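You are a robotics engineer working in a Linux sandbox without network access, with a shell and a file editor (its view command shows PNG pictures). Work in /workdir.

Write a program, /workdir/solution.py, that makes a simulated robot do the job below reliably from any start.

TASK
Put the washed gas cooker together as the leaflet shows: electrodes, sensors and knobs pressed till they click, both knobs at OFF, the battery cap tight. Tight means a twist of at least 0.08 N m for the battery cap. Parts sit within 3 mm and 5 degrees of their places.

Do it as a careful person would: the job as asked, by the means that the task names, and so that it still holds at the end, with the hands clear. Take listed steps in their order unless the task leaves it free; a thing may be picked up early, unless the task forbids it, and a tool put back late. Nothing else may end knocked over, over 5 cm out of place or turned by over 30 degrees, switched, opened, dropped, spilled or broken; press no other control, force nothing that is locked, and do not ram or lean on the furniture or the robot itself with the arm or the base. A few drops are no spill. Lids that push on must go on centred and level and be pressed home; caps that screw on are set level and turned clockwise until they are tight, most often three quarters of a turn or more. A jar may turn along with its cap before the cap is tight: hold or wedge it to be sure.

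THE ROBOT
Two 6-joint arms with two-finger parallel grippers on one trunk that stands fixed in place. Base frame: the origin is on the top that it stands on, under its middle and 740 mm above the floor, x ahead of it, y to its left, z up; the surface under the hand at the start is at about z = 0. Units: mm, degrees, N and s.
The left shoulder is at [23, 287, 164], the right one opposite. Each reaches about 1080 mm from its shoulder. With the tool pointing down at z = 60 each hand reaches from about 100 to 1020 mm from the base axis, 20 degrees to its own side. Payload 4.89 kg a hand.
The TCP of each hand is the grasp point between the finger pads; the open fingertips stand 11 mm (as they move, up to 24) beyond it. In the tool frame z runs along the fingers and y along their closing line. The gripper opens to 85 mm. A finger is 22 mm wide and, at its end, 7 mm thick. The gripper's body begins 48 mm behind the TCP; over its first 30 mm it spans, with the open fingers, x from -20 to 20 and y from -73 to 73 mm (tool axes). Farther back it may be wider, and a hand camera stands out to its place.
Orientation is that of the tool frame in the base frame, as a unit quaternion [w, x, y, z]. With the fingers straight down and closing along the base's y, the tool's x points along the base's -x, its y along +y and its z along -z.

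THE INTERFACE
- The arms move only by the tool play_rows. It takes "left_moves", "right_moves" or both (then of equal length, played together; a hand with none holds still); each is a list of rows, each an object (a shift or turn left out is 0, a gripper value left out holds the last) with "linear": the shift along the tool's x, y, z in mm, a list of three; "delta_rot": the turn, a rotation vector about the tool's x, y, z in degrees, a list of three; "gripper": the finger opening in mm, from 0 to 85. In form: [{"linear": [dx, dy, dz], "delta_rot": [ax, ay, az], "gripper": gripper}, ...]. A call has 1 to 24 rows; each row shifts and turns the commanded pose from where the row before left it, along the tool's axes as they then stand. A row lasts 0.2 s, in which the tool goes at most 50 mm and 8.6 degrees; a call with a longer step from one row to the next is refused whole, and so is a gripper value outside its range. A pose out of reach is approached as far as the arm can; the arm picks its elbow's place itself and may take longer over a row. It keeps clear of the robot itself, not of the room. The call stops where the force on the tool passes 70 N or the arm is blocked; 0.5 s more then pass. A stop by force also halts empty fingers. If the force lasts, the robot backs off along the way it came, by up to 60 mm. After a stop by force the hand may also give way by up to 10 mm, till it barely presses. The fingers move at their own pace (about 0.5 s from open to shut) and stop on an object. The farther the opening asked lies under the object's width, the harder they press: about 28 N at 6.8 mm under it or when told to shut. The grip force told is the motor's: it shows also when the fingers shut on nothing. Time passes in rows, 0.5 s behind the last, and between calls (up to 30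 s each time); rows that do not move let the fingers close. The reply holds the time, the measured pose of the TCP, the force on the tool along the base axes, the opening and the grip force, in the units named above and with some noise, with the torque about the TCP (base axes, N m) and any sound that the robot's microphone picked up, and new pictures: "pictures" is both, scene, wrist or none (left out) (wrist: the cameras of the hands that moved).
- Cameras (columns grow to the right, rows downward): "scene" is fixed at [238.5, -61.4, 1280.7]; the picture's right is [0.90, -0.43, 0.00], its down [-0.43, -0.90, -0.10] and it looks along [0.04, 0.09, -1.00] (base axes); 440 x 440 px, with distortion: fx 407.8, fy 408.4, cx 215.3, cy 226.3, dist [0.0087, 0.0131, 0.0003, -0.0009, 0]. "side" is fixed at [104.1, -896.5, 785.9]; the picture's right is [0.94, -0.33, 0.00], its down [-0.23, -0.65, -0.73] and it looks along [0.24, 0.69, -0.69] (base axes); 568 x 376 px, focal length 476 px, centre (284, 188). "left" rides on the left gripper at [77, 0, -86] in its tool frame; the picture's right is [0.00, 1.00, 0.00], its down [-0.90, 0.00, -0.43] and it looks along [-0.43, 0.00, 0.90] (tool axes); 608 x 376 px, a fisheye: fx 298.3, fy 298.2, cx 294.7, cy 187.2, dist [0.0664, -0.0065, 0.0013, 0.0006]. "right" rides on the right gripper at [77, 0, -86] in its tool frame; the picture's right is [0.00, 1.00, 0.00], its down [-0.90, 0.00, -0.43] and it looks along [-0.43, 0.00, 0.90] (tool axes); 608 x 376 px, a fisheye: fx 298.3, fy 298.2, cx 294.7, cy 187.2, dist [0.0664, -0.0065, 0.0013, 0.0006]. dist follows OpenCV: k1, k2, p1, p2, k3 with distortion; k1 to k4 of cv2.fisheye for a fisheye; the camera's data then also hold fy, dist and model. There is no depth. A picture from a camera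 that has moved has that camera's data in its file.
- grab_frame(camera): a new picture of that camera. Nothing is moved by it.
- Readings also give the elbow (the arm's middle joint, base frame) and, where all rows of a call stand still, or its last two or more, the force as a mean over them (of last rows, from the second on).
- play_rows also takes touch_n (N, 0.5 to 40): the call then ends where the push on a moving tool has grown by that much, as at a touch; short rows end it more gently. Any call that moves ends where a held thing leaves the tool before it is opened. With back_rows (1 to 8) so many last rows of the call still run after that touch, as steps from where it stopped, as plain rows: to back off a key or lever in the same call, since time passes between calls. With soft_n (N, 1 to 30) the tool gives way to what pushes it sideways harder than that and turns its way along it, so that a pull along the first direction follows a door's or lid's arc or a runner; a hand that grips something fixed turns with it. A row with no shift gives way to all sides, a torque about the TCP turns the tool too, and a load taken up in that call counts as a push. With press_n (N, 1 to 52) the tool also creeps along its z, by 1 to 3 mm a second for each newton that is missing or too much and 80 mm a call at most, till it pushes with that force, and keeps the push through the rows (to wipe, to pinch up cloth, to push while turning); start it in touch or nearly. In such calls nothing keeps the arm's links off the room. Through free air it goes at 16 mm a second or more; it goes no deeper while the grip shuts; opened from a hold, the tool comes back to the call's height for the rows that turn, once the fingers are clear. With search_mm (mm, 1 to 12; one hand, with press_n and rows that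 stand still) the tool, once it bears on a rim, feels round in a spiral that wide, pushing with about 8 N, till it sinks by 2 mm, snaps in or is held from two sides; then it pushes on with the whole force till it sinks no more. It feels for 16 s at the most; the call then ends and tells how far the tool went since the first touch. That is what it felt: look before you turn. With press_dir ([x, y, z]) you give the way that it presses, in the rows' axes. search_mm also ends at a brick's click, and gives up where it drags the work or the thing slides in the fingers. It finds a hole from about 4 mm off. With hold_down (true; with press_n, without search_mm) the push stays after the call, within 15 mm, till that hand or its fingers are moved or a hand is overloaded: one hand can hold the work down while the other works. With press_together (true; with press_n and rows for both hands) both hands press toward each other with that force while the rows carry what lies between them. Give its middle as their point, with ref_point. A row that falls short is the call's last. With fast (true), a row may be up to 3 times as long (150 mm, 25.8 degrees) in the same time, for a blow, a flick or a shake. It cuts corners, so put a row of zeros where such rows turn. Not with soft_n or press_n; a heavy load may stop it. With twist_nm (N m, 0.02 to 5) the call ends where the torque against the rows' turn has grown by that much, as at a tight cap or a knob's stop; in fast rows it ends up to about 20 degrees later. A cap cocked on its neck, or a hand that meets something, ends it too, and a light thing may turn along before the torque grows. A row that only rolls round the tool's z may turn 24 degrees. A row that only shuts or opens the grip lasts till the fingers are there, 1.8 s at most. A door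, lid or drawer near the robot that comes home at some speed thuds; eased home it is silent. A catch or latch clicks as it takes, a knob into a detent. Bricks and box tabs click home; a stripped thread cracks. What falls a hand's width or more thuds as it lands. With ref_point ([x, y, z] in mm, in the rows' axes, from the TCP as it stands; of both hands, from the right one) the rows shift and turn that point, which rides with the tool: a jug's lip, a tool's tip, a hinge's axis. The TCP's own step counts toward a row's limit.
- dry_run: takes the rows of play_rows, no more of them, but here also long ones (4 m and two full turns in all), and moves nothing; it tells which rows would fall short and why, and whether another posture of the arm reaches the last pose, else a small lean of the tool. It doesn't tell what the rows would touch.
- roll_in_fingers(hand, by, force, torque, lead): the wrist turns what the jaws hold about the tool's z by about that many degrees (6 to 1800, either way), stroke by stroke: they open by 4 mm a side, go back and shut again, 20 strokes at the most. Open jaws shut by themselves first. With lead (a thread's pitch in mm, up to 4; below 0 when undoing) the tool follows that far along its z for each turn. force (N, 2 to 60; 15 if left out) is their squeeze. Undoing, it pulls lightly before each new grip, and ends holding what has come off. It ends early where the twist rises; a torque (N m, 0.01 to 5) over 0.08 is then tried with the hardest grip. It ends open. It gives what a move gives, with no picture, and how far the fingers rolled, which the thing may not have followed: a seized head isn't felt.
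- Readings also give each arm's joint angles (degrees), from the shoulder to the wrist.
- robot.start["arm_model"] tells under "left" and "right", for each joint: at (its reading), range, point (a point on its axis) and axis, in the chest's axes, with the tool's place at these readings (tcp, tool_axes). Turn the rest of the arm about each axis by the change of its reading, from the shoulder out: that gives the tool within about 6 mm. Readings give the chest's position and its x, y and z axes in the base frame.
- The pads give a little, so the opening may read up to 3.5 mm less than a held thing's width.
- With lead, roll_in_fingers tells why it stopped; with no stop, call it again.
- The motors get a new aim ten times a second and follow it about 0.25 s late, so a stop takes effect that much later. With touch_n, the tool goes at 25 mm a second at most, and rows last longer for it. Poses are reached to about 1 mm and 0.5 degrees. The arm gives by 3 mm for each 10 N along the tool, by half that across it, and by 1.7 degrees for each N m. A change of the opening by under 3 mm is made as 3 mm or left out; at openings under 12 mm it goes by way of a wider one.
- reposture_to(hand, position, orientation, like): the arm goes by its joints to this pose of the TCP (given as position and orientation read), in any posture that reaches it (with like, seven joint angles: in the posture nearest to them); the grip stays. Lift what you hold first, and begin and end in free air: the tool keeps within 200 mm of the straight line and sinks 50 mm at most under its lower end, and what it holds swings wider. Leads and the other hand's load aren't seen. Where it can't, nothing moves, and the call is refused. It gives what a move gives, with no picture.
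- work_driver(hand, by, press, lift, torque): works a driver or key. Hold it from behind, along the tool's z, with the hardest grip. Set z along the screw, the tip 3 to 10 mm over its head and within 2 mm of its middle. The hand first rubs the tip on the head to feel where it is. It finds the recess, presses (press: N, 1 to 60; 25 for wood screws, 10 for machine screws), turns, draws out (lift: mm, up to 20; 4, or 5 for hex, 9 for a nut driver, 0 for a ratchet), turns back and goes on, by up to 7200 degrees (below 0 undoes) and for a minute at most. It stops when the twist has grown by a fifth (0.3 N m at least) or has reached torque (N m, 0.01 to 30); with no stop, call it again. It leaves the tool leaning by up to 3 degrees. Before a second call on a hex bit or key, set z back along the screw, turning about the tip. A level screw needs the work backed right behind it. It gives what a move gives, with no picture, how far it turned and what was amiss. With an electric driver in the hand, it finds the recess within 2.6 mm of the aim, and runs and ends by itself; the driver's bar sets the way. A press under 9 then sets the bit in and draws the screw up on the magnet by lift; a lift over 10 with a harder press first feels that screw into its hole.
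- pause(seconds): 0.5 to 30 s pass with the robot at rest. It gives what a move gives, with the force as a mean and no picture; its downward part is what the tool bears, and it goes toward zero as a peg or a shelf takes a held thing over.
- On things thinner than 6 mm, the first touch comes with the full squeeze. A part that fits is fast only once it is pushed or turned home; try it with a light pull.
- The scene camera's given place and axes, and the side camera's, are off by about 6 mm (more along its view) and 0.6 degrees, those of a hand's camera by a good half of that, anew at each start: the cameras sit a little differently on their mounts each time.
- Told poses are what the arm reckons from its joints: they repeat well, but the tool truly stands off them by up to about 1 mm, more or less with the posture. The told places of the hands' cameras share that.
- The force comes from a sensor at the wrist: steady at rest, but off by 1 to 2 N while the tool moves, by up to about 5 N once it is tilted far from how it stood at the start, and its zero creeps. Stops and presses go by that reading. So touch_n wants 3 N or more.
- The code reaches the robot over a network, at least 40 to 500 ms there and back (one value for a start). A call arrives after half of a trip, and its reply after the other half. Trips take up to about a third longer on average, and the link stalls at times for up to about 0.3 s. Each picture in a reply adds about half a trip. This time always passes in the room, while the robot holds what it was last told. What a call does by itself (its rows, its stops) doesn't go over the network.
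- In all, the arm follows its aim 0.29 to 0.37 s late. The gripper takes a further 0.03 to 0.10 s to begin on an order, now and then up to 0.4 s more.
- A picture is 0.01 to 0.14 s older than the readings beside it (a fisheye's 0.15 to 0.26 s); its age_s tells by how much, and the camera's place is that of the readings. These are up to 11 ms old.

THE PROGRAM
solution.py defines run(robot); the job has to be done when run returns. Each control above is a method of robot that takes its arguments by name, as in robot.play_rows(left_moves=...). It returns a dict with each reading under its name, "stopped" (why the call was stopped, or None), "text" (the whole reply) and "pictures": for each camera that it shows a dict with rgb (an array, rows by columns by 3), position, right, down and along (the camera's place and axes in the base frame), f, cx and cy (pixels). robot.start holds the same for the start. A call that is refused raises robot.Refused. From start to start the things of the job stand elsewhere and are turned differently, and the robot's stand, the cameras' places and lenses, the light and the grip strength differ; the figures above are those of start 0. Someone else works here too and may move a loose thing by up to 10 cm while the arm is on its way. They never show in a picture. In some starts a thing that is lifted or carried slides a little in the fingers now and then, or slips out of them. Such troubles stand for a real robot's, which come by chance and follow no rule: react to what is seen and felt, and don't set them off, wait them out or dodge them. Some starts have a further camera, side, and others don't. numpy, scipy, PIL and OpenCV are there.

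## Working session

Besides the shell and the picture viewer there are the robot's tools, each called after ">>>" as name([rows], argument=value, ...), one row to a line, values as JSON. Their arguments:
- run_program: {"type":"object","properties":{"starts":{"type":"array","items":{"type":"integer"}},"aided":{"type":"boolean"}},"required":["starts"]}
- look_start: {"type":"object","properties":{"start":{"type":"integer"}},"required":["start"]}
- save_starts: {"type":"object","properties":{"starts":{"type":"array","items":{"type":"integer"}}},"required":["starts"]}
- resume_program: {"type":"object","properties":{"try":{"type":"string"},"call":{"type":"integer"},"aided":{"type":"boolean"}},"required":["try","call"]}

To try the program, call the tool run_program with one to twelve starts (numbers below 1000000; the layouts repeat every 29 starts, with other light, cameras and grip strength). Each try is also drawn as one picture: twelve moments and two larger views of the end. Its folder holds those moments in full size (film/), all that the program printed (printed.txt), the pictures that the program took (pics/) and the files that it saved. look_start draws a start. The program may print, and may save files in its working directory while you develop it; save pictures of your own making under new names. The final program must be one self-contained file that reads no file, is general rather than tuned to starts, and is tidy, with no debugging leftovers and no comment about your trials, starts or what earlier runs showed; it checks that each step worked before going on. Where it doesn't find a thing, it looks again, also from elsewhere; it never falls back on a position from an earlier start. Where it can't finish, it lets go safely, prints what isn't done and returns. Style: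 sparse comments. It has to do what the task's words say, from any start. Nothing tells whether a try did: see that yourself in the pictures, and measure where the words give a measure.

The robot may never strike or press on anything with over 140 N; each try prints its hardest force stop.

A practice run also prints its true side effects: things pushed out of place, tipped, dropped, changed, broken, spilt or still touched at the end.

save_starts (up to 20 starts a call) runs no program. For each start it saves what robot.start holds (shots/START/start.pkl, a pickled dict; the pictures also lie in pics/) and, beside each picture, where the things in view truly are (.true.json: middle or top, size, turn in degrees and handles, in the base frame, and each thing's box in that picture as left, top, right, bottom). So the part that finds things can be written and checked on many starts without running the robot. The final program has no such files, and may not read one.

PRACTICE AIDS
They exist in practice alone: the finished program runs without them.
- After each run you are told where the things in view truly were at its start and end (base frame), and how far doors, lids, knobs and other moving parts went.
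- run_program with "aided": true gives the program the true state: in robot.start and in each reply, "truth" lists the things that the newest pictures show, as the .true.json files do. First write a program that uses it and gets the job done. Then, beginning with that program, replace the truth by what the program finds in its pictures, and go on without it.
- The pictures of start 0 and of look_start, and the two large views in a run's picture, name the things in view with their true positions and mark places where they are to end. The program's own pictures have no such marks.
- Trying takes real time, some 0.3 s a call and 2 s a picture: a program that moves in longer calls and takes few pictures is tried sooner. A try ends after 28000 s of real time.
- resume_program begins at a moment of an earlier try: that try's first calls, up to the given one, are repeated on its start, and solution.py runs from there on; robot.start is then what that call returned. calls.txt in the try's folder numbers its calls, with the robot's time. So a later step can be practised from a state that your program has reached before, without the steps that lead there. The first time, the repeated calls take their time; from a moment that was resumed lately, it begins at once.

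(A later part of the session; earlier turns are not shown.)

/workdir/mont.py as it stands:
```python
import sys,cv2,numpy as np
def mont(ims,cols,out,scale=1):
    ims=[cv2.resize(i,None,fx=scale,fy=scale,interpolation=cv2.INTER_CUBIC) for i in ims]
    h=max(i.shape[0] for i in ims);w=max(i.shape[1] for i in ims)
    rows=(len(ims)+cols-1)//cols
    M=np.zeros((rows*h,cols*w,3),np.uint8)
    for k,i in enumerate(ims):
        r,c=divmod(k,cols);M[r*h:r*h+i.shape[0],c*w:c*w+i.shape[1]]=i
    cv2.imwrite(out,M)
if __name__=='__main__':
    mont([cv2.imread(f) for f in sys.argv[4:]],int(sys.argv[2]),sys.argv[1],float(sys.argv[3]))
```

```bash
cd /workdir && cat src/c_view.py src/d_parts.py src/e_find.py
```

```text
# ---------------------------------------------------------------- pictures

def sample(image, uv):
    flat = np.asarray(uv, np.float32).reshape(-1, 1, 2) if np.ndim(uv) != 3 else uv.astype(np.float32)
    return cv2.remap(image, flat, None, cv2.INTER_LINEAR).reshape(np.shape(uv)[:-1] + image.shape[2:])


def hue_of(rgb):
    """Redness and yellowness as log ratios: shadows hardly change them."""
    logs = np.log(rgb + 10)
    return logs[..., :2] - logs[..., 1:]


class View:
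    """A picture with its camera. The mount is a small correction of the camera's told pose."""

    def __init__(self, picture, mount=np.zeros(6), tool=None):
        self.rgb = picture['rgb'].astype(np.float32)
        self.told = np.eye(4)
        self.told[:3] = np.column_stack([picture[k] for k in ('right', 'down', 'along', 'position')])
        self.focal = np.array([picture['f'], picture.get('fy', picture['f'])])
        self.centre = np.array([picture['cx'], picture['cy']])
        self.fisheye = picture.get('model') == 'fisheye'
        self.dist = np.array(picture.get('dist', np.zeros(5)), float)
        self.tool = tool
        self.free = np.zeros(self.rgb.shape[:2], np.uint8)
        self.free[4:-4, 4:-4] = 1
        self.remount(mount)

    def remount(self, mount):
        self.pose = self.told @ frame(mount[:3], mount[3:])
        self.eye = self.pose[:3, 3]

    def project(self, points):
        x, y, z = np.moveaxis((points - self.eye) @ self.pose[:3, :3], -1, 0)
        k, r = self.dist, np.hypot(x, y) + 1e-9
        angle = np.minimum(np.arctan2(r, z), 1.4 if self.fisheye else 1.1)
        if self.fisheye:
            s = angle * np.polyval([*k[::-1], 1], angle ** 2) / r
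            a, b = x * s, y * s
        else:
            a, b, r2 = x * np.tan(angle) / r, y * np.tan(angle) / r, np.tan(angle) ** 2
            s = np.polyval([k[4], k[1], k[0], 1], r2)
            a, b = (a * s + 2 * k[2] * a * b + k[3] * (r2 + 2 * a * a),
                    b * s + 2 * k[3] * a * b + k[2] * (r2 + 2 * b * b))
        return np.stack([a, b], -1) * self.focal + self.centre

    def shows(self, points):
        return sample(self.free * np.float32(1), self.project(points)) > 0.99

    def hide_balls(self, balls):
        for ball, uv in zip(balls, self.project(balls[:, :3])):
            v = ball[:3] - self.eye
            if v @ self.pose[:3, 2] > 0 and norm(v) > 1.3 * ball[3]:
                a = np.cross(v, self.pose[:3, 1] + 1e-3)
                rim = compass(np.arange(0, 360, 30))[:, :2] @ [a / norm(a), np.cross(v, a) / norm(v) / norm(a)]
                self.hide(ball[:3] + rim * ball[3] * 1.08)

    def hide(self, points):
        cv2.fillConvexPoly(self.free, cv2.convexHull(self.project(points).round().astype(np.int32)), 0)

    def hide_fingers(self, width):
        tip, half = fingertip(width), width / 2
        for s in (-1, 1):
            pad = [(x, y, z) for x in (-12, 12) for y in (half - 1, half + 8.5) for z in (tip + 1, tip - 38)]
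            back = [(x, y, z) for x in (-8, 8) for y in (half + 6, half + 16) for z in (tip - 5, tip - 38)]
            links = [(x, y, z) for x in (-21, 21) for y, z in (
                (half - 1, tip - 37), (half + 36, tip - 37), (78, -62), (60, -90), (2, -90), (2, -55))]
            for corners in (pad, back, links):
                self.hide(apply(self.tool, np.array(corners) * [1, s, 1]))


# ---------------------------------------------------------------- fitting shapes to the edges in pictures

def circle(radius, z, centre=(0, 0), count=None):
    """Edge points with their tangents, as rows of six."""
    out = compass(np.linspace(0, 360, count or int(np.clip(radius * 3, 20, 96)), endpoint=False))
    return np.hstack([out * radius + [*centre, z], np.cross(Z, out)])


def segment(a, b, pitch=3.0):
    a, b = np.array(a, float), np.array(b, float)
    n = int(max(2, norm(b - a) / pitch))
    return np.hstack([a + np.outer((np.arange(n) + 0.5) / n, b - a), np.tile((b - a) / norm(b - a), (n, 1))])


def moved(T, edges):
    return np.hstack([apply(T, edges[:, :3]), edges[:, 3:] @ T[:3, :3].T])


class Shape:
    """A solid of revolution about z, given by its profile of (radius, z), counter-clockwise."""

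    def __init__(self, *profile):
        self.profile = p = np.array(profile, float)
        self.radius, self.height = p.max(0)
        self.bore = p[:, 0].min()
        grid = np.stack(np.meshgrid(np.arange(0, self.radius + 1, 0.25), np.arange(-1, self.height + 1, 0.25)), -1)
        outline = np.vstack([p, p[::-1] * [-1, 1]] if self.bore == 0 else [p]).astype(np.float32)
        self.solid = np.array([[cv2.pointPolygonTest(outline, tuple(q), True) > 0.15 for q in row] for row in grid])
        before, after = p - np.roll(p, 1, 0), np.roll(p, -1, 0) - p
        convex = (before[:, 0] * after[:, 1] > before[:, 1] * after[:, 0]) & (p[:, 0] > 0)
        self.circles = np.vstack([circle(r, z) for r, z in p[convex]])
        self.walls = [(r, z, z + dz) for (r, z), (dr, dz) in zip(p, after) if abs(dr) < 0.1 and dz > 4 and r > 0]

    def posts(self, foot):
        steps = [(r, z) for r, z in self.profile if np.all(self.profile >= [r, z], 1).sum() == 1]
        return [(*foot[:2], self.bore * (self.bore > 30), r, foot[2] + z) for r, z in steps]

    def covers(self, points):
        column = np.minimum(np.hypot(points[..., 0], points[..., 1]) * 4 + 0.5, self.solid.shape[1] - 1)
        row = np.clip(points[..., 2] * 4 + 4.5, 0, self.solid.shape[0] - 1)
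        return self.solid[row.astype(int), column.astype(int)]

    def in_sight(self, points, eye):
        rays = (eye - points) / norm(eye - points)[:, None]
        steps = np.arange(1, min(2 * self.radius + self.height, self.height / (abs(rays[:, 2]).min() + 0.01)), 1.2)
        return ~self.covers(points[:, None] + steps[:, None] * rays[:, None]).any(1)

    def edges(self, eye):
        """The rims and flanks that an eye sees."""
        edges, away = [self.circles], np.hypot(*eye[:2])
        for r, low, high in self.walls:
            if away > r + 0.15 * abs(eye[2]):
                for out in compass(heading_of(eye) + np.degrees(np.arccos(r / away)) * np.array([1, -1])):
                    edges.append(segment(out * r + Z * (low + 0.7), out * r + Z * (high - 0.7), 1.2))
        edges = np.vstack(edges)
        return edges[self.in_sight(edges[:, :3], eye)]


def seek_edges(view, points, tangents, span):
    """Looks across each expected edge; gives pixel, normal, offset of the edge found, and a weight."""
    uv = view.project(points)
    along = view.project(points + 0.5 * tangents) - uv
    along /= norm(along)[:, None] + 1e-9
    normal = along[:, ::-1] * [1, -1]
    steps = np.arange(-span - 1.5, span + 1.6, 0.5)
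    lines = uv[:, None] + steps[:, None] * normal[:, None]
    profile = sum(sample(view.rgb, lines + t * along[:, None]) for t in (-1, 0, 1)) / 3
    change = profile[:, 4:] - profile[:, :-4]
    level = profile.mean((1, 2))[:, None] + 40
    slope = np.sqrt((change ** 2).mean(-1) + 3 * change.var(-1)) / level
    steps = steps[2:-2]
    peak = (slope[:, 1:-1] >= slope[:, 2:]) & (slope[:, 1:-1] >= slope[:, :-2])
    merit = peak * slope[:, 1:-1] ** 0.7 * np.exp(-0.8 * (steps[1:-1] / span) ** 2)
    i, rows = merit.argmax(1) + 1, np.arange(len(uv))
    a, b, c = slope[rows, i - 1], slope[rows, i], slope[rows, i + 1]
    offset = steps[i] + 0.25 * np.clip((c - a) / (2 * b - a - c + 1e-6), -1, 1)
    seen = sample(view.free * np.float32(1), uv) > 0.99
    seen &= sample(view.free * np.float32(1), uv + offset[:, None] * normal) > 0.99
    return uv, normal, offset, seen * (merit.max(1) > 0) * b ** 2 / (b ** 2 + 0.06 ** 2), seen


def fit(views, edges, pose_of, start, loose, spans=(5, 3, 2, 1.5, 1.5), prepare=None):
    """Fits parameters so that edges(eye), placed at pose_of(x), meet the edges in the pictures.

    Gives the parameters, the share of the visible edges that were met, and the share that was visible."""
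    start, loose = np.array(start, float), np.array(loose, float)
    x = start.copy()

    def pixels(x, shapes):
        if prepare:
            prepare(x)
        return np.vstack([v.project(apply(pose_of(x), s[:, :3])) for v, s in zip(views, shapes)])

    for span in spans:
        T = pose_of(x)
        shapes = [edges(apply(inverse(T), v.eye)) for v in views]
        found = [seek_edges(v, apply(T, s[:, :3]), s[:, 3:] @ T[:3, :3].T, span) for v, s in zip(views, shapes)]
        uv, normal, offset, weight, seen = (np.concatenate(f) for f in zip(*found))
        J = np.stack([((pixels(x + d, shapes) - uv) * normal).sum(1) / 0.05 for d in np.eye(len(x)) * 0.05], 1)
        step, prior = np.zeros(len(x)), (0.7 / loose) ** 2
        for scale in (1, 0.5, 0.3, 0.3):
            w = weight / (1 + ((offset - J @ step) / (scale * span)) ** 2) ** 2
            step = np.linalg.solve(J.T * w @ J + np.diag(prior), J.T * w @ offset + prior * (start - x))
        x = x + step
        pixels(x, shapes)
    met = weight * (np.abs(offset - J @ step) < 1)
    return x, met.sum() / max(seen.sum(), 1), seen.mean()


def refine(views, edges, T, loose, spans=(5, 3, 2, 1.5, 1.5)):
    """Fits a pose; loose tells how far it may be off along and about its own axes."""
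    x, met, seen = fit(views, edges, lambda x: T @ frame(x[:3], x[3:]), np.zeros(6), np.maximum(loose, 1e-3), spans)
    return T @ frame(x[:3], x[3:]), met, seen


# ---------------------------------------------------------------- the cooker and its parts
# The cooker's frame lies in the middle of its plate, x to the rear, y to the left.

def tube(bore, radius, height):
    return Shape((bore, 0), (radius, 0), (radius, height), (bore, height))


def facing(yaw, lean=0.0, roll=0.0):
    """A hand that points down. Its camera trails the heading yaw; a positive lean lifts the camera."""
    return turn(Z, yaw) @ turn(X, roll) @ turn(Y, lean) @ DOWN


@dataclass
class Hold:
    """A way to grip a part: the tool's pose in the part's frame."""
    pose: np.ndarray
    width: float
    opening: float
    cost: float = 0


@dataclass(eq=False)
class Kind:
    """A round part. The fingers reach down its widest wall to the height reach."""
    name: str
    colour: str
    shape: Shape
    reach: float
    entry: float
    push: float = 0
    turns = np.arange(0, 360, 15)
    look_back = 55

    def edges(self, eye):
        return self.shape.edges(eye)

    def holds(self, thing):
        width, holds = 2 * self.shape.radius, []
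        for lean in (0, 12, 22, 32, 42, -12, -22, -32):
            corner = np.sign(lean) * np.interp(abs(lean), (0, 12, 22), (0, 3, 7))
            drop = (11 - abs(corner)) * np.sin(np.radians(abs(lean)))
            pose = shift(z=self.reach + drop) @ facing(0, lean) @ shift(x=corner, z=-fingertip(width))
            holds.append(Hold(pose, width, min(width + 13, 85), abs(lean) / 4))
        return holds

    def posts(self, T):
        if tilt_of(T) < 20:
            return self.shape.posts(T[:3, 3])
        spots = apply(T, np.outer(np.linspace(0.1, 0.9, 6) * self.shape.height, Z))
        return [(x, y, 0, self.shape.radius, z + self.shape.radius) for x, y, z in spots]

    def hull(self):
        r, h = self.shape.radius, self.shape.height
        return np.vstack([circle(r, z, count=int(max(4, r / 2)))[:, :3] for z in (0, h)])


class SpillRing(Kind):
    """Too wide for the jaws; it hangs level when the pads lie flat on its sloping wall."""
    look_back = 85

    def holds(self, thing):
        pose = shift(y=-(self.shape.bore + 9.8), z=9.1) @ facing(0, roll=41) @ shift(z=-fingertip(5))
        return [Hold(pose, 5, 12.5)]


class PanSupport(Kind):
    """A ring with four fins; it is gripped by one of them."""
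    turns = np.arange(0, 360, 90)
    look_back = 120

    def edges(self, eye):
        edges = [self.shape.edges(eye - 10.5 * Z) + np.r_[10.5 * Z, 0, 0, 0]]
        for yaw in self.turns:
            T = turn(Z, yaw)
            near = 2.55 * np.sign(apply(inverse(T), eye)[1])
            edges.append(moved(T, np.vstack([
                segment((31, -near, 58.3), (75, -near, 58.3)), segment((31, near, 46.8), (65, near, 46.8)),
                segment((30.5, -2, 58.3), (30.5, 2, 58.3), 1.3), segment((75.3, -2, 58.3), (75.3, 2, 58.3), 1.3)])))
        return np.vstack(edges)

    def holds(self, thing):
        return [Hold(turn(Z, 0) @ shift(x=-43, z=self.reach) @ facing(yaw, lean) @ shift(z=-fingertip(5)), 5, 20, cost)
                for yaw, lean, cost in ((0, 0, 0), (180, 0, 2), (0, 20, 5), (0, -20, 5), (180, 20, 6), (180, -20, 6))]

    def posts(self, T):
        fins = apply(T, [out * r for out in compass(self.turns) for r in range(33, 76, 8)])
        return [(*T[:2, 3], 67, 76, T[2, 3] + 18)] + [(x, y, 0, 4.5, z + 59) for x, y, z in fins]

    def hull(self):
        return np.vstack([circle(76, 10, count=32)[:, :3]] + [compass(self.turns) * 74 + z * Z for z in (0, 58)])


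class Rod(Kind):
    """A slim part. Lying (x up), it is gripped with a leaning hand, so that it can be stood up."""

    def holds(self, thing):
        if not thing.lying:
            return super().holds(thing)
        r, holds = self.shape.radius, []
        for lean in (30, 25, 36, 42, 20):
            along = self.reach + min(1.8 * r / np.tan(np.radians(lean)), 19.5)
            pose = shift(0.5 - r, 0, along) @ inverse(LYING) @ facing(180, -lean) @ shift(x=-11, z=-fingertip(2 * r))
            holds.append(Hold(pose, 2 * r, 2 * r + 9, abs(lean - 30) / 3))
        return holds

    def shifting_holds(self):
        """Grips that only lift a lying part out of a tight place: across it, by its ends, or askew."""
        r, length, holds = self.shape.radius, self.shape.height, []
        for yaw, lean, aside in itertools.product(range(0, 360, 15), (0, 15, 30, 42), (0, -5, 5)):
            askew = abs(wrap(yaw, 180))
            sin, cos = np.sin(np.radians(askew)), np.cos(np.radians(askew))
            width = 2 * r if askew <= 45 else length * sin
            if lean and (aside or askew > 50):
                continue
            opening = max(2 * r, min(length, 22 / max(cos, 0.1)) * sin + 2 * r * cos * (askew < 70)) + 9
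            pose = (shift(0.5 - r, 0, length * (0.56 if askew < 45 else 0.5)) @ inverse(LYING) @ facing(yaw, lean)
                    @ shift(x=aside + 9 * (lean > 0), z=-fingertip(width) - 0.5 * (lean > 0)))
            cost = np.interp(askew, (0, 30, 45, 60, 75, 90), (0, 3, 12, 14, 6, 5)) + lean / 5 + abs(aside) / 2
            holds.append(Hold(pose, width, opening, cost))
        return sorted(holds, key=lambda hold: hold.cost)


class Knob(Kind):
    """Its white line lies along x."""

    def edges(self, eye):
        line_sides = [segment((5.5, y, 24), (17.5, y, 24), 1) for y in (-1.7, 1.7)]
        return np.vstack([self.shape.edges(eye)] + line_sides)


class Rack(Kind):
    def edges(self, eye):
        corners = [(18, 90, 17.8), (-18, 90, 17.8), (-18, -90, 17.8), (18, -90, 17.8)]
        return np.vstack([segment(a, b, 5) for a, b in zip(corners, np.roll(corners, 1, 0))]
                         + [circle(2.5, 17.8, (0, y), 10) for y in (-72, -36, 36, 72)])

    def posts(self, T):
        return [(x, y, 0, 7, 18) for x, y, _ in apply(T, [(x, y, 0) for x in (-11.5, 0, 11.5)
                                                          for y in np.linspace(-84, 84, 21)])]


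LYING = turn(Z, 180) @ turn(Y, -90)
PIN = Shape((0, 0), (2, 0), (2, 9), (4.3, 9), (4.3, 28), (1.2, 28), (1.2, 33), (0, 33))
SENSOR = Rod('flame sensor', 'copper', PIN, 11.5, 9, 20)
ELECTRODE = Rod('spark electrode', 'white', PIN, 11.5, 9, 20)
BATTERY = Rod('battery', 'white', Shape((0, 0), (7, 0), (7, 48.7), (2.5, 48.7), (2.5, 50), (0, 50)), 40, 42)
BATTERY_CAP = Kind('battery cap', 'red', tube(0, 14.1, 23.8), 8, 9)
BEZEL = Kind('knob bezel', 'grey', Shape((9, 0), (26.4, 0), (26.2, 7), (9, 8.1)), 1.2, 9)
KNOB = Knob('gas knob', 'black', tube(0, 17.9, 23.6), 8, 16, 20)
PAN_SUPPORT = PanSupport('pan support', 'black', tube(67.6, 75.5, 7), 43, 8)
RACK = Rack('rack', 'wood', tube(0, 18, 18), 0, 0)


class Burner:
    def __init__(self, size, y, grown):
        self.centre = np.array([40, y, 0])
        g = grown
        self.disc = Shape((0, 0), (38.8 + g, 0), (38.8 + g, 5.1), (10, 6), (10, 15), (8.4, 17), (0, 17))
        self.sockets = [self.centre + compass(a) * (31.45 + g) for a in (-45, 45)]
        self.cups = self.centre + compass([0, 90, 180, 270]) * 72
        self.stem = np.array([-83, y, 0])
        self.spill_ring = SpillRing(f'{size} spill ring', 'navy', Shape(
            (40.25 + g, 1), (46 + g, 0), (55.9 + g, 14.2), (53.5 + g, 14.2)), 0, 42)
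        collar = [(21, 14.7), (20.8, 20.2), (18.2, 20.4), (18.2, 15), (10.9, 15)] if g else [
            (13.5, 14.5), (13.4, 19.8), (11.2, 20)]
        self.head = Kind(f'{size} burner head', 'grey', Shape(
            (10.9, 0), (21.9 + g, 0), (21.9 + g, 14.6), *collar), 3, 12)
        self.flame_ring = Kind(f'{size} flame ring', 'brass', Shape(
            (14.4 + g, 0), (22 + g, 0), (22 + g, 11.5), (15.3 + g, 11)), 2, 7)
        self.cap = Kind(f'{size} burner cap', 'black', Shape(
            (0, 0), (13 + g, 0), (13 + g, 6.5), (22 + g, 6.5), (22 + g, 14), (0, 14)), 7.5, 8)


BURNERS = [Burner('large', 103, 7.05), Burner('small', -103, 0)]
PLATE = np.array([(130, 209.7, 0), (-130, 209.7, 0), (-130, -209.7, 0), (130, -209.7, 0)])
PLATE_HEIGHT = 61.5
SOCKET, CUP, BATTERY_TUBE = tube(2.6, 5.8, 15.4), tube(6.2, 8.2, 6.6), tube(7.7, 10, 8.1)
STEM = Shape((0, 0), (8.35, 0), (8.35, 6.2), (3, 8), (3, 23.5), (0, 23.5))
FITTINGS = [(BATTERY_TUBE, np.array([-83, 0, 0]))] + [
    fitting for b in BURNERS for fitting in [(b.disc, b.centre), (STEM, b.stem)]
    + [(SOCKET, p) for p in b.sockets] + [(CUP, p) for p in b.cups]]


def plate_edges(eye):
    return np.vstack([segment(a, b, 6) for a, b in zip(PLATE, np.roll(PLATE, 1, 0))])


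def cooker_edges(eye):
    return np.vstack([plate_edges(eye)] + [circle(3, 0, (-116.3, b.centre[1])) for b in BURNERS]
                     + [shape.edges(eye - p) + np.r_[p, 0, 0, 0] for shape, p in FITTINGS])


@dataclass(eq=False)
class Seat:
    """Where a part belongs, in the cooker's frame."""
    kind: Kind
    pose: np.ndarray
    thing: object = None


def seats():
    """All places, in the leaflet's order."""
    out = [Seat(kind, frame(b.sockets[i] + 6.5 * Z)) for i, kind in enumerate((SENSOR, ELECTRODE)) for b in BURNERS]
    for name, z in (('spill_ring', 0), ('head', 6), ('flame_ring', 20.6), ('cap', 25.6)):
        out += [Seat(getattr(b, name), frame(b.centre + z * Z)) for b in BURNERS]
    out += [Seat(PAN_SUPPORT, frame(b.centre)) for b in BURNERS]
    out += [Seat(BEZEL, frame(b.stem)) for b in BURNERS] + [Seat(BATTERY, shift(-83, 0, -32))]
    return out + [Seat(KNOB, frame(b.stem + 9 * Z, 180 * Z)) for b in BURNERS] + [Seat(BATTERY_CAP, shift(-83, 0, 0))]


@dataclass(eq=False)
class Thing:
    kind: Kind
    pose: np.ndarray
    seated: bool = False

    @property
    def lying(self):
        return 50 < tilt_of(self.pose) < 130

    @property
    def middle(self):
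        return apply(self.pose, Z * self.kind.shape.height / 2)

    def turned(self):
        """The poses that look alike, or nearly."""
        return [self.pose] if self.lying else [self.pose @ turn(Z, a) for a in self.kind.turns]


def line_up_knob(view, T):
    """Turns a knob's pose so that its x lies along the white line."""
    angles = np.arange(0, 360, 3)
    rays = compass(angles)[:, None] * np.arange(7, 16)[:, None] + 23.8 * Z
    light = sample(view.rgb, view.project(apply(T, rays))).mean((1, 2))
    light = sum(weight * np.roll(light, k) for k, weight in ((-8, -1.5), (-1, 1), (0, 1), (1, 1), (8, -1.5)))
    return T @ turn(Z, angles[light.argmax()])
```

```bash
cd /workdir && cat src/f_hand.py src/g_job.py
```

```text
# ---------------------------------------------------------------- driving a hand

PARKED = np.array([-30., -35, 100, 65, 90, 0])


class Hand:
    """One arm with its gripper and camera. It keeps track of the commanded pose, as rows are relative to it."""

    def __init__(self, robot, side, readings):
        self.robot, self.side, self.readings = robot, side, readings
        self.arm = Arm(robot.start['arm_model'][side], np.array(robot.start['chest position']))
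        self.aim = self.pose
        self.mount = np.zeros(6)
        self.held = self.in_hand = self.other = None

    def read(self, name):
        return self.readings[f'{self.side}_{name}']

    @property
    def pose(self):
        T = frame(self.read('position'))
        T[:3, :3] = Rotation.from_quat(np.roll(self.read('orientation'), -1)).as_matrix()
        return T

    @property
    def joints(self):
        return np.delete(self.read('joint angles'), 2)

    @property
    def width(self):
        return self.read('width')

    @property
    def force(self):
        return np.array(self.read('contact_force'))

    @property
    def load(self):
        points = apply(self.in_hand, self.held.kind.hull()) if self.held else np.zeros((0, 3))
        return np.column_stack([points, np.zeros(len(points))])

    def carry(self, thing, in_hand=None):
        self.held, self.in_hand = thing, in_hand

    def balls(self, q=None):
        groups = self.arm.balls(self.joints if q is None else q, hand_balls(self.width))
        balls = np.vstack([g[0] for g in groups] + [self.arm.column])
        return balls[balls[:, 3] > 8]

    def note(self, reply):
        self.readings.update({k: v for k, v in reply.items() if k.startswith(('left_', 'right_'))})
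        return reply

    def play(self, poses=(), rest=0, grip=None, **options):
        """Plays rows through the poses, then rests for some rows. It ends early at a stop."""
        poses = list(poses)
        poses += [poses[-1] if poses else self.aim] * rest
        for i in range(0, len(poses), 24):
            stations = [self.aim] + poses[i:i + 24]
            steps = [inverse(A) @ B for A, B in zip(stations, stations[1:])]
            rows = [{'linear': D[:3, 3].round(4).tolist(), 'delta_rot': rotvec_of(D).round(4).tolist()} for D in steps]
            if grip is not None:
                rows[0]['gripper'] = float(np.clip(grip, 0, 85))
            given = {k: v for k, v in options.items() if k != 'pictures' or i + 24 >= len(poses)}
            reply = self.note(self.robot.play_rows(**{f'{self.side}_moves': rows}, **given))
            far, turned = gap(stations[-1], self.pose)
            if reply['stopped'] or far > 6 or turned > 4:
                self.aim = self.pose
                break
            self.aim = stations[-1]
        return reply

    def settle(self):
        """In free air the commanded pose is where the hand is, but for a little scatter."""
        far, turned = gap(self.aim, self.pose)
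        self.aim = between(self.aim, self.pose, 0.3 if far < 1.3 else 0.9, 0.2 if turned < 0.8 else 0.9)

    def grip(self, width):
        return self.play(rest=1, grip=width)

    def straight(self, goal, step=20, **options):
        reply = self.play(line(self.aim, goal, step), **options)
        if not reply['stopped'] and gap(goal, self.pose)[0] < 6:
            self.settle()
        return reply

    def exactly(self, goal, within=0.6, step=20):
        """Goes straight to a pose in free air, and once more if the hand came to rest beside it."""
        self.straight(goal, step, rest=1)
        for _ in range(3):
            far, turned = norm((self.pose - goal)[:2, 3]), gap(goal, self.pose)[1]
            if far < within and turned < 0.8:
                break
            self.play([shift(z=2.5) @ goal, goal], rest=1)
            self.settle()

    def follow(self, stations, goal, **options):
        """Goes along a joint-space path that ends at the pose goal, easing in and out."""
        dense = [self.arm.tool(q) for q in joint_path(stations, 0.4)[1:-1]] + [goal]
        gaps = np.array([gap(A, B) for A, B in zip([self.aim] + dense, dense)])
        used = np.cumsum(np.max(gaps / [44, 7.6], 1))
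        marks = np.r_[0.4, np.linspace(1.1, used[-1] - 1.1, int(max(used[-1] - 2.2, 0) + 2)), used[-1] - 0.4]
        marks = np.sort(marks[(marks > 0) & (marks < used[-1])])
        poses = [self.aim]
        for T in [dense[i] for i in np.searchsorted(used, marks)] + [goal]:
            poses += line(poses[-1], T, 49, 8.4)
        reply = self.play(poses[1:], **options)
        far, turned = gap(goal, self.pose)
        if far < 6 and turned < 4:
            self.settle()
        return reply

    def view(self, reply=None):
        if not reply or self.side not in reply['pictures']:
            reply = self.play(rest=2, pictures='wrist')
        view = View(reply['pictures'][self.side], self.mount, self.pose)
        view.hide_fingers(self.width)
        near, far, _ = self.arm.balls(self.joints, hand_balls(self.width))
        view.hide_balls(np.vstack([near[0], far[0, :6], self.arm.column, self.other.balls(), MAST]))
        return view


# ---------------------------------------------------------------- the job

@dataclass
class Plan:
    """The poses at the start and at the end are the part's, turned about its axis as the hold needs it."""
    hand: Hand
    hold: Hold
    start: np.ndarray
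    end: np.ndarray
    cost: float


class Job:
    def __init__(self, robot):
        readings = dict(robot.start)
        self.hands = left, right = [Hand(robot, side, readings) for side in ('left', 'right')]
        left.other, right.other = right, left
        self.cooker = None
        self.things = []
        self.seats = seats()
        self.rng = np.random.default_rng(0)

    # ------------------------------------------------------------ getting about

    def room(self, hand, without=None, other_parked=False):
        C = self.cooker
        posts = [post for shape, p in FITTINGS for post in shape.posts(apply(C, p))]
        posts += [post for t in self.things if t is not without for post in t.kind.posts(t.pose)]
        blocks = [block(C, C[2, 3], (X, PLATE[0]), (Y, PLATE[0]), (-X, PLATE[2]), (-Y, PLATE[2])),
                  block(C, 300, ((-0.75, 0, 0.66), (165, 0, -61)), (Y, 230 * Y), (-Y, -230 * Y)),
                  block(frame(C[:3, 3]), 2000, (-X, 385 * X)), block(frame(C[:3, 3]), 2000, (-Y, 610 * Y)),
                  block(frame(C[:3, 3]), 140, (Y, -650 * Y))]
        other = hand.other.balls(PARKED if other_parked else None)
        return Room(np.array(posts), blocks, np.vstack([other + [0, 0, 0, 22], MAST]))

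    def travel(self, hand, goal, grip=None, look=False):
        q, room = hand.arm.joints(goal), self.room(hand, hand.held)
        balls = np.vstack([hand_balls(max(hand.width, grip or 0)), hand.load])
        stations = None if q is None else plan_path(
            hand.arm, hand.joints, q, lambda Q: arm_clearance(hand.arm, Q, balls, room), self.rng)
        if stations is None:
            raise Trouble(f'the {hand.side} arm finds no way')
        reply = hand.follow(stations, goal, grip=grip, **(dict(rest=2, pictures='wrist') if look else {}))
        if gap(goal, hand.pose)[0] > 6:
            raise Trouble(f'the {hand.side} arm was stopped on its way')
        return hand.view(reply) if look else None

    def park(self, hand):
        if np.abs(hand.joints - PARKED).max() > 3:
            self.travel(hand, hand.arm.tool(PARKED))

    def ease(self, hand, thing, hold, poses):
        """A cost for gripping the thing at each pose, with the ways there and back: infinite without room."""
        costs, ways = np.full(len(poses), np.inf), {}
        for i, T in enumerate(np.array(poses) @ hold.pose):
            stops = T, T @ shift(z=-18), T @ shift(z=-thing.kind.look_back), shift(z=50) @ T
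            way = list(itertools.takewhile(lambda q: q is not None, map(hand.arm.joints, stops)))
            if len(way) == 4 and np.ptp(way, axis=0).max() < 60:
                ways[i] = way
        if ways:
            Q, room = np.array(list(ways.values())), self.room(hand, thing, other_parked=True)
            balls = np.vstack([hand_balls(hold.width), hand_balls(hold.opening)[4:]])
            clear = arm_clearance(hand.arm, Q.reshape(-1, 6), balls, room, landing=True).reshape(-1, 4).min(1)
            strain = np.abs(Q[:, 0, 5]) / 70 + np.maximum(np.abs(Q[:, 0, 5]) - 155, 0) / 2 + np.abs(Q[:, 0, 1]) / 30
            costs[list(ways)] = np.where(clear > 0.8, 40 / np.clip(clear, 0.8, 14) + strain, np.inf)
        return costs

    def change_cost(self, hand):
        return 4 * (np.abs(hand.other.joints - PARKED).max() > 3)

    def plan(self, thing, goal, starts=None, start_costs=0):
        """The easiest way to take a thing, where it is or from one of the starts, to its goal. May be None."""
        kind, best = thing.kind, None
        starts = thing.turned() if starts is None else starts
        ends = [goal @ turn(Z, a) for a in kind.turns]
        for hold, hand in itertools.product(sorted(kind.holds(thing), key=lambda h: h.cost), self.hands):
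            cost = hold.cost + self.change_cost(hand)
            if best and cost + 6 > best.cost:
                continue
            picks = self.ease(hand, thing, hold, starts) + start_costs
            if cost + picks.min() + 3 >= (best.cost if best else np.inf):
                continue
            places = self.ease(hand, thing, hold, ends)
            keyed = kind is KNOB and len(starts) == len(ends)
            i, j = [np.argmin(picks + places)] * 2 if keyed else (np.argmin(picks), np.argmin(places))
            cost += picks[i] + places[j]
            if cost < (best.cost if best else np.inf):
                best = Plan(hand, hold, starts[i], ends[j], cost)
        if best: print('  plan', kind.name, best.hand.side, best.hold.cost, np.round(rotvec_of(best.start @ best.hold.pose)), round(best.cost, 1))  #D
        return best

    def free_spots(self, thing, near):
        """Places on the table with room round them (x, y, z, cost), the best first."""
        grid = np.array(list(itertools.product(range(130, 700, 20), range(-520, 521, 20), [0])), float)
        grid[:, 1] += self.cooker[1, 3]
        room = self.room(self.hands[0], thing)
        room.balls = np.vstack([MAST] + [hand.arm.column + [0, 0, 0, 90] for hand in self.hands])
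        probes = np.column_stack([grid[:, :2], np.ones(len(grid)), 0 * grid[:, 0]])[:, None]
        room_left = room.clearance(probes, landing=True, floor=False) - max(thing.kind.shape.radius, 17)
        costs, spots = norm(grid - near) / 60 + np.maximum(45 - room_left, 0) / 2, []
        for i in np.argsort(costs):
            if room_left[i] > 12 and all(norm(grid[i] - spot[:3]) > 70 for spot in spots):
                spots.append(np.r_[grid[i], costs[i]])
        return np.array(spots)

    def plan_shift(self, thing, goal):
        """A way to move a thing to a spot on the table from which it can be taken to its goal. May be None."""
        kind, picks, starts = thing.kind, [], thing.turned()
        for hold, hand in itertools.product(kind.shifting_holds() if thing.lying else kind.holds(thing), self.hands):
            cost = hold.cost + self.change_cost(hand)
            if len(picks) < 3 or cost + 3 < picks[2].cost:
                costs = self.ease(hand, thing, hold, starts) + cost
                if costs.min() < np.inf:
                    picks.append(Plan(hand, hold, starts[costs.argmin()], goal, costs.min()))
                    picks.sort(key=lambda p: p.cost)
        rest = shift(-kind.shape.height / 2, 0, kind.shape.radius) @ LYING if thing.lying else shift()
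        spots = self.free_spots(thing, (thing.middle + goal[:3, 3]) / 2)
        for plan, some in itertools.product(picks[:3], (spots[:6], spots[6:18])):
            poses = np.array([upright(*spot[:3], yaw) @ rest for spot in some for yaw in range(0, 360, 30)])
            costs = self.ease(plan.hand, thing, plan.hold, poses) + np.repeat(some[:, 3], 12)
            onward = np.isfinite(costs).any() and self.plan(thing, goal, poses[costs < np.inf], costs[costs < np.inf])
            if onward:
                plan.end = onward.start
                print('  shift', plan.hand.side, round(plan.cost, 1), plan.hold.cost, round(plan.hold.width), np.round(plan.end[:3, 3]))  #D
                return plan
        return None

    # ------------------------------------------------------------ handling

    def take(self, thing, plan):
        hand, hold, kind = plan.hand, plan.hold, thing.kind
        grasp = inverse(thing.pose) @ plan.start @ hold.pose
        self.park(hand.other)
        view = self.travel(hand, thing.pose @ grasp @ shift(z=-kind.look_back), hold.opening, look=True)
        loose = (0.3, 3, 3, 8, 0.5, 0) if thing.lying else (3, 3, 0.2, 0, 0, 10 * (kind in (KNOB, PAN_SUPPORT)))
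        T, met, seen = refine([view], kind.edges, thing.pose, loose, (8, 5, 3, 2, 1.5, 1.5))
        print('  look', np.round(T[:3, 3], 1), np.round(gap(T, thing.pose), 1), round(met, 2), round(seen, 2))  #D
        if met < 0.4:
            raise Trouble(f'the {kind.name} is not where it was')
        if kind is KNOB:
            T = refine([view], kind.edges, line_up_knob(view, T), (1, 1, 0.2, 0, 0, 8), (3, 2, 1.5, 1.5))[0]
            print('  knob line', heading_of(T[:3, 0]))  #D
        thing.pose = T
        G = thing.pose @ grasp
        hand.straight(G @ shift(z=-kind.look_back / 2))
        if thing.lying:
            hand.straight(shift(z=4) @ G, 8)
            hand.play(line(hand.aim, shift(z=-4) @ G, 1), touch_n=3)
            if fingertip(hold.width) - fingertip(hold.opening) > 0.8:
                hand.play([hand.aim @ shift(z=fingertip(hold.opening) - fingertip(hold.width))])
        else:
            hand.play(line(hand.aim, G, 5), touch_n=5)
        print('  at', np.round((inverse(G) @ hand.pose)[:3, 3], 1), hand.force)  #D
        hand.grip(0)
        print('  shut', np.round((inverse(G) @ hand.pose)[:3, 3], 1), hand.force, hand.width)  #D
        slip = (inverse(G) @ hand.pose)[:3, 3] * [1, 0, 1]
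        in_hand = shift(*-slip) @ inverse(hold.pose)
        hand.carry(thing, in_hand)
        hand.straight(shift(z=8) @ hand.aim, 4)
        hand.straight(shift(z=42) @ hand.aim, 14)
        print('  lifted', hand.force, hand.width)  #D
        if abs(hand.width - hold.width) > 3.8 and not (thing.lying and hand.width > 5):
            raise Trouble(f'the {kind.name} is not in the hand')

    def check_hold(self, hand, view):
        kind = hand.held.kind
        half = shift(z=kind.shape.height / 2)
        T, met, seen = refine([view], lambda eye: moved(inverse(half), kind.edges(apply(half, eye))),
                              hand.pose @ hand.in_hand @ half, (0.7, 0.7, 0.5, 1.5, 1.5, 2 * (kind in (KNOB, PAN_SUPPORT))))
        D = inverse(hand.pose @ hand.in_hand @ half) @ T
        print('  in hand', np.round(D[:3, 3], 1), np.round(rotvec_of(D), 1), round(met, 2), round(seen, 2))  #D
        if met > 0.4 and not isinstance(kind, Rod):
            hand.in_hand = inverse(hand.pose) @ T @ inverse(half)

    def local_cooker(self, view):
        C, met, seen = refine([view], cooker_edges, self.cooker, (1, 1, 0.5, 0.05, 0.05, 0.2), (3, 2, 1.5, 1.5))
        print('  cooker', np.round((C - self.cooker)[:3, 3], 1), np.round(rotvec_of(inverse(self.cooker) @ C), 2), round(met, 2), round(seen, 2))  #D
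        return C

    def put(self, seat, plan):
        hand, kind, thing = plan.hand, seat.kind, plan.hand.held
        place = inverse(self.cooker) @ plan.end
        view = self.travel(hand, shift(z=kind.entry + 22) @ self.cooker @ place @ inverse(hand.in_hand), look=True)
        self.check_hold(hand, view)
        if kind.shape.bore < 30:
            view.hide(apply(hand.pose @ hand.in_hand, kind.hull()))
        P = self.local_cooker(view) @ place @ inverse(hand.in_hand)
        hand.exactly(shift(z=kind.entry + 2) @ P, step=10)
        r = hand.play(line(hand.aim, shift(z=-4) @ P, 2 if kind.entry < 20 else 4), touch_n=4)
        print('  down', np.round((hand.pose - P)[:3, 3], 1), hand.force)  #D
        hand.play(rest=8, press_n=kind.push or 6, press_dir=(-hand.aim[2, :3]).tolist())
        print('  pressed', np.round((hand.pose - P)[:3, 3], 1), hand.force, hand.width)  #D
        hand.aim = hand.pose
        return P

    def let_go(self, seat, plan):
        hand, kind, thing = plan.hand, seat.kind, plan.hand.held
        thing.pose, thing.seated, seat.thing = self.cooker @ seat.pose, True, thing
        hand.carry(None)
        hand.grip(plan.hold.opening)
        view = hand.view(hand.straight(hand.aim @ shift(z=-kind.look_back), rest=2, pictures='wrist'))
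        C = self.local_cooker(view)
        T, met, seen = refine([view], kind.edges, C @ seat.pose, (2, 2, 2, 3, 3, 5 * (kind in (KNOB, PAN_SUPPORT))))
        D = inverse(C @ seat.pose) @ T
        print('  seated', np.round(D[:3, 3], 1), np.round(rotvec_of(D), 1), round(met, 2), round(seen, 2))  #D

    def set_down(self, plan):
        hand, thing, pose = plan.hand, plan.hand.held, plan.end
        P = pose @ inverse(hand.in_hand)
        self.travel(hand, shift(z=35) @ P)
        hand.straight(shift(z=thing.kind.shape.radius * thing.lying + 4) @ P, 12)
        hand.play(line(hand.aim, shift(z=-3) @ P, 1.5), touch_n=3)
        print('  set down', np.round((hand.pose - P)[:3, 3], 1), hand.force, hand.width)  #D
        thing.pose = pose
        hand.carry(None)
        hand.grip(hand.width + 12)
        hand.straight(hand.aim @ shift(z=-45))
```

```bash
cd /workdir && cat dev/load.py dev/spy.py dev/known0.py dev/e3.py build.sh; ls runs/009_start0 runs/009_start0/film | head -60
```

```text
import glob,pickle,json,sys,os,cv2,numpy as np
sys.path.insert(0,'/workdir')
from mont import mont
for _f in sorted(glob.glob('/workdir/src/*.py')): exec(compile(open(_f).read(),_f,'exec'))
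def pk(f): return pickle.load(open(f,'rb'))
def bgr(a): return np.ascontiguousarray(a[...,::-1])
def tool_of(rd,h):
    M=np.eye(4);M[:3,:3]=Rotation.from_quat(np.roll(rd[h+'_orientation'],-1)).as_matrix();M[:3,3]=rd[h+'_position'];return M
def oldview(l,mount=np.zeros(6)):
    v=View(l[2],mount,tool_of(l[3],l[1]));v.hide_fingers(l[3][l[1]+'_width']);return v
def overlay(v,T,E,scale=3,half=None,centre=None,g=0.8,mask=False):
    uv=v.project(apply(T,E[:,:3]))
    im=v.rgb.copy()
    if mask: im[v.free==0]=im[v.free==0]*.6+[0,0,90]
    c=np.round(uv.mean(0) if centre is None else v.project(np.array(centre,float))).astype(int)
    if half:
        hx,hy=half if isinstance(half,tuple) else (half,half)
        im=cv2.copyMakeBorder(im,400,400,400,400,0);c=np.clip(c,0,[607,375]);im=im[c[1]+400-hy:c[1]+400+hy,c[0]+400-hx:c[0]+400+hx];uv=uv-c+[hx,hy]
    im=(255*(im/max(1,im.max()))**g).astype(np.uint8)
    im=cv2.resize(bgr(im),None,fx=scale,fy=scale,interpolation=cv2.INTER_CUBIC)
    for p in uv: cv2.circle(im,tuple(np.round(((p+.5)*scale-.5)*8).astype(int).clip(-30000,30000)),8,(0,255,0),-1,cv2.LINE_AA,3)
    return cv2.rotate(im,cv2.ROTATE_180)
def freefit(views,model,P,names,spans=(5,3,2,1.5,1.5,1.5),mount=None):
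    # model(P,eye_world)->world edges ; fit the named dims
    x=np.array([P[n] for n in names],float)
    def px(x):
        Q=dict(P);Q.update(zip(names,x));out=[]
        for v in views:
            if mount: v.remount(np.array([Q[mount+str(i)] for i in range(6)]))
            out.append(model(Q,v.eye))
        return out
    for span in spans:
        sh=px(x);f=[seek_edges(v,s[:,:3],s[:,3:],span) for v,s in zip(views,sh)]
        uv,n,off,w0,seen=(np.concatenate(a) for a in zip(*f))
        J=[]
        for d in np.eye(len(x))*.02:
            s2=px(x+d);J.append(((np.vstack([v.project(s[:,:3]) for v,s in zip(views,s2)])-uv)*n).sum(1)/.02)
        J=np.clip(np.array(J).T,-30,30);st=np.zeros(len(x))
        for sc in (1,.5,.3,.3):
            w=w0/(1+((off-J@st)/(sc*span))**2)**2
            st=np.linalg.solve(J.T*w@J+np.eye(len(x))*.3,J.T*w@off)
        x=x+st
    px(x);P.update(zip(names,x));r=off-J@st
    print('met',round((w0*(abs(r)<1)).sum()/seen.sum(),2),'rms',round(np.sqrt((w*r*r).sum()/w.sum()),2),' '.join(f'{n}={P[n]:.2f}' for n in names))
def place(T,E): return np.hstack([apply(T,E[:,:3]),E[:,3:]@T[:3,:3].T])
def circ(r,z,c=(0,0),n=40): return circle(r,z,c,n)
def cont(rims,eye,c=(0,0),n=40,hole=False):
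    circles=np.array([circle(r,z,c,n) for r,z in rims]);sight=circles[...,:3]-eye
    reach=(sight/-sight[...,2:]*np.cross(circles[...,3:],Z)).sum(-1)
    return circles[np.argmin(reach,0) if hole else np.argmax(reach,0),np.arange(n)]
def seg(a,b,n): 
    a,b=np.array(a,float),np.array(b,float);return np.hstack([a+np.outer((np.arange(n)+.5)/n,b-a),np.tile((b-a)/norm(b-a),(n,1))])
def readlog(run):
    f=open(glob.glob(f'/workdir/runs/{run}*/log.pkl')[0],'rb');out=[]
    while True:
        try: out.append(pickle.load(f))
        except Exception: return out
class FakeRobot:
    def __init__(s,start): s.start=start
def logviews(L,mounts=None):
    rdg=dict(L[0][2]);fr=FakeRobot(L[0][2]);H={s:Hand(fr,s,rdg) for s in('left','right')};H['left'].other,H['right'].other=H['right'],H['left']
    out=[]
    for n,(name,kw,r,tag) in enumerate(L):
        H['left'].note(r)
        for c in r.get('pictures',{}):
            if c in H:
                if mounts: H[c].mount=mounts[c]
                v=H[c].view(r);v.side=c;v.n=n;v.tag=tag;v.width=H[c].width;out.append(v)
    return out
def unproj(v,uv,z):
    from scipy.optimize import least_squares
    g=v.eye+v.pose[:3,2]*(z-v.eye[2])/v.pose[2,2]
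    return least_squares(lambda p:v.project(np.array([*p,z]))-uv,g[:2]).x
def why(job,hand,T,w,thing,landing=True):
    q=hand.arm.joints(T)
    if q is None: return 'no ik'
    room=job.room(hand,thing,True);tb=hand_balls(w);near,far,hb=hand.arm.balls(q,tb)
    c=[room.clearance(hb[:,i:i+1],landing)[0] for i in range(len(tb))];i=int(np.argmin(c))
    links=np.concatenate([near,far],1);links[...,3]+=8
    own=np.concatenate([near[:,:8],hand.arm.column[None]],1)
    return f'q={q.round()} hand {c[i]:.1f} ball {tb[i].round()} at {hb[0,i,:3].round(1)} links {room.clearance(links)[0]:.0f} own {ball_gap(hb,own)[0]-22:.0f} {ball_gap(far[:,5:],own)[0]-20:.0f} {ball_gap(hb[:,1:4],far[:,:9])[0]-12:.0f}'


import pickle as _pk, time as _time
class Spy:
    def __init__(s,robot):
        s._r=robot;s.start=robot.start;s.Refused=robot.Refused;s.n=0;s.f=open('log.pkl','wb');s.t=0
        _pk.dump(('start',{},robot.start,''),s.f);s.tag=''
    def __getattr__(s,name):
        def call(**kw):
            s.n+=1
            r=getattr(s._r,name)(**kw)
            _pk.dump((name,kw,r,s.tag),s.f);s.f.flush();s.t=r.get('time_s',s.t);s.last=r
            extra={k:v for k,v in r.items() if not k.startswith(('left_','right_','chest','text','pictures','time','stopped','truth','every row','stops so far')) and 'joints allow' not in k}
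            if r['stopped'] or extra: print('   #%d'%s.n,name,{k:v for k,v in kw.items() if 'moves' not in k},str(r['stopped'])[:110],extra or '')
            return r
        return call
def rd(h,tag=''):
    print('#%d'%h.robot.n,tag,h.side,np.round(h.pose[:3,3],1),'aim-',np.round((h.aim-h.pose)[:3,3],1),'F',h.force,'M',h.read('moment'),'w',h.width,h.read('grasp_force'))
def known0(robot):
    job=Job(robot);job.cooker=upright(447,10.6,61.4,-1.03);B=BURNERS
    job.hands[0].mount=np.array([1.46,.744,-.1,-.302,.101,.31]);job.hands[1].mount=np.array([-2.214,2.766,4.242,-.249,.369,.145])
    lie=lambda x,y,a:upright(x,y,4.3,a)@shift(x=-17)@LYING
    job.things=[Thing(k,T) for k,T in[(RACK,upright(245,0)),(ELECTRODE,lie(258.8,153.8,-44)),(ELECTRODE,lie(287.1,23.8,-75)),(SENSOR,lie(290.6,-122,90)),(SENSOR,lie(275.8,-43,-75)),
      (B[0].spill_ring,upright(191,294)),(B[1].spill_ring,upright(362,-334)),(B[0].head,upright(272,-484)),(B[1].head,upright(307,471)),(B[0].flame_ring,upright(41,190)),(B[1].flame_ring,upright(193,-415)),
      (B[0].cap,upright(525,-531)),(B[1].cap,upright(450,529)),(PAN_SUPPORT,upright(500,354,0,12)),(PAN_SUPPORT,upright(580,-330,0,13)),(BEZEL,upright(141,-5)),(BEZEL,upright(242,-214)),(BATTERY,upright(245,0,4)),
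      (KNOB,upright(164.5,173.5,0,-108)),(KNOB,upright(199,-312,0,10)),(BATTERY_CAP,upright(150.6,-86.6))]]
    return job
def run(robot):
    robot=Spy(robot);job=known0(robot)
    for seat in job.seats:
        if seat.kind in(BATTERY,BATTERY_CAP,KNOB): continue
        print('==',seat.kind.name,'#',robot.n,robot.t)
        thing=next(t for t in job.things if t.kind is seat.kind and not t.seated);goal=job.cooker@seat.pose
        robot.tag=seat.kind.name
        try:
            plan=job.plan(thing,goal)
            if not plan:
                plan=job.plan_shift(thing,goal);job.take(thing,plan);job.set_down(plan);plan=job.plan(thing,goal)
            job.take(thing,plan)
        except Trouble as e:
            print('TROUBLE',e)
            if plan.hand.held: return
            continue
        job.put(seat,plan);job.let_go(seat,plan)
#!/bin/bash
cd /workdir; cat src/*.py "$@" > solution.py; python3 -m py_compile solution.py
runs/009_start0:
calls.txt
film
film.png
log.pkl
pics
printed.txt
solution.py

runs/009_start0/film:
00_0s.png
01_24s.png
02_50s.png
03_82s.png
04_106s.png
05_139s.png
06_183s.png
07_232s.png
08_287s.png
09_375s.png
10_472s.png
11_552s.png
```

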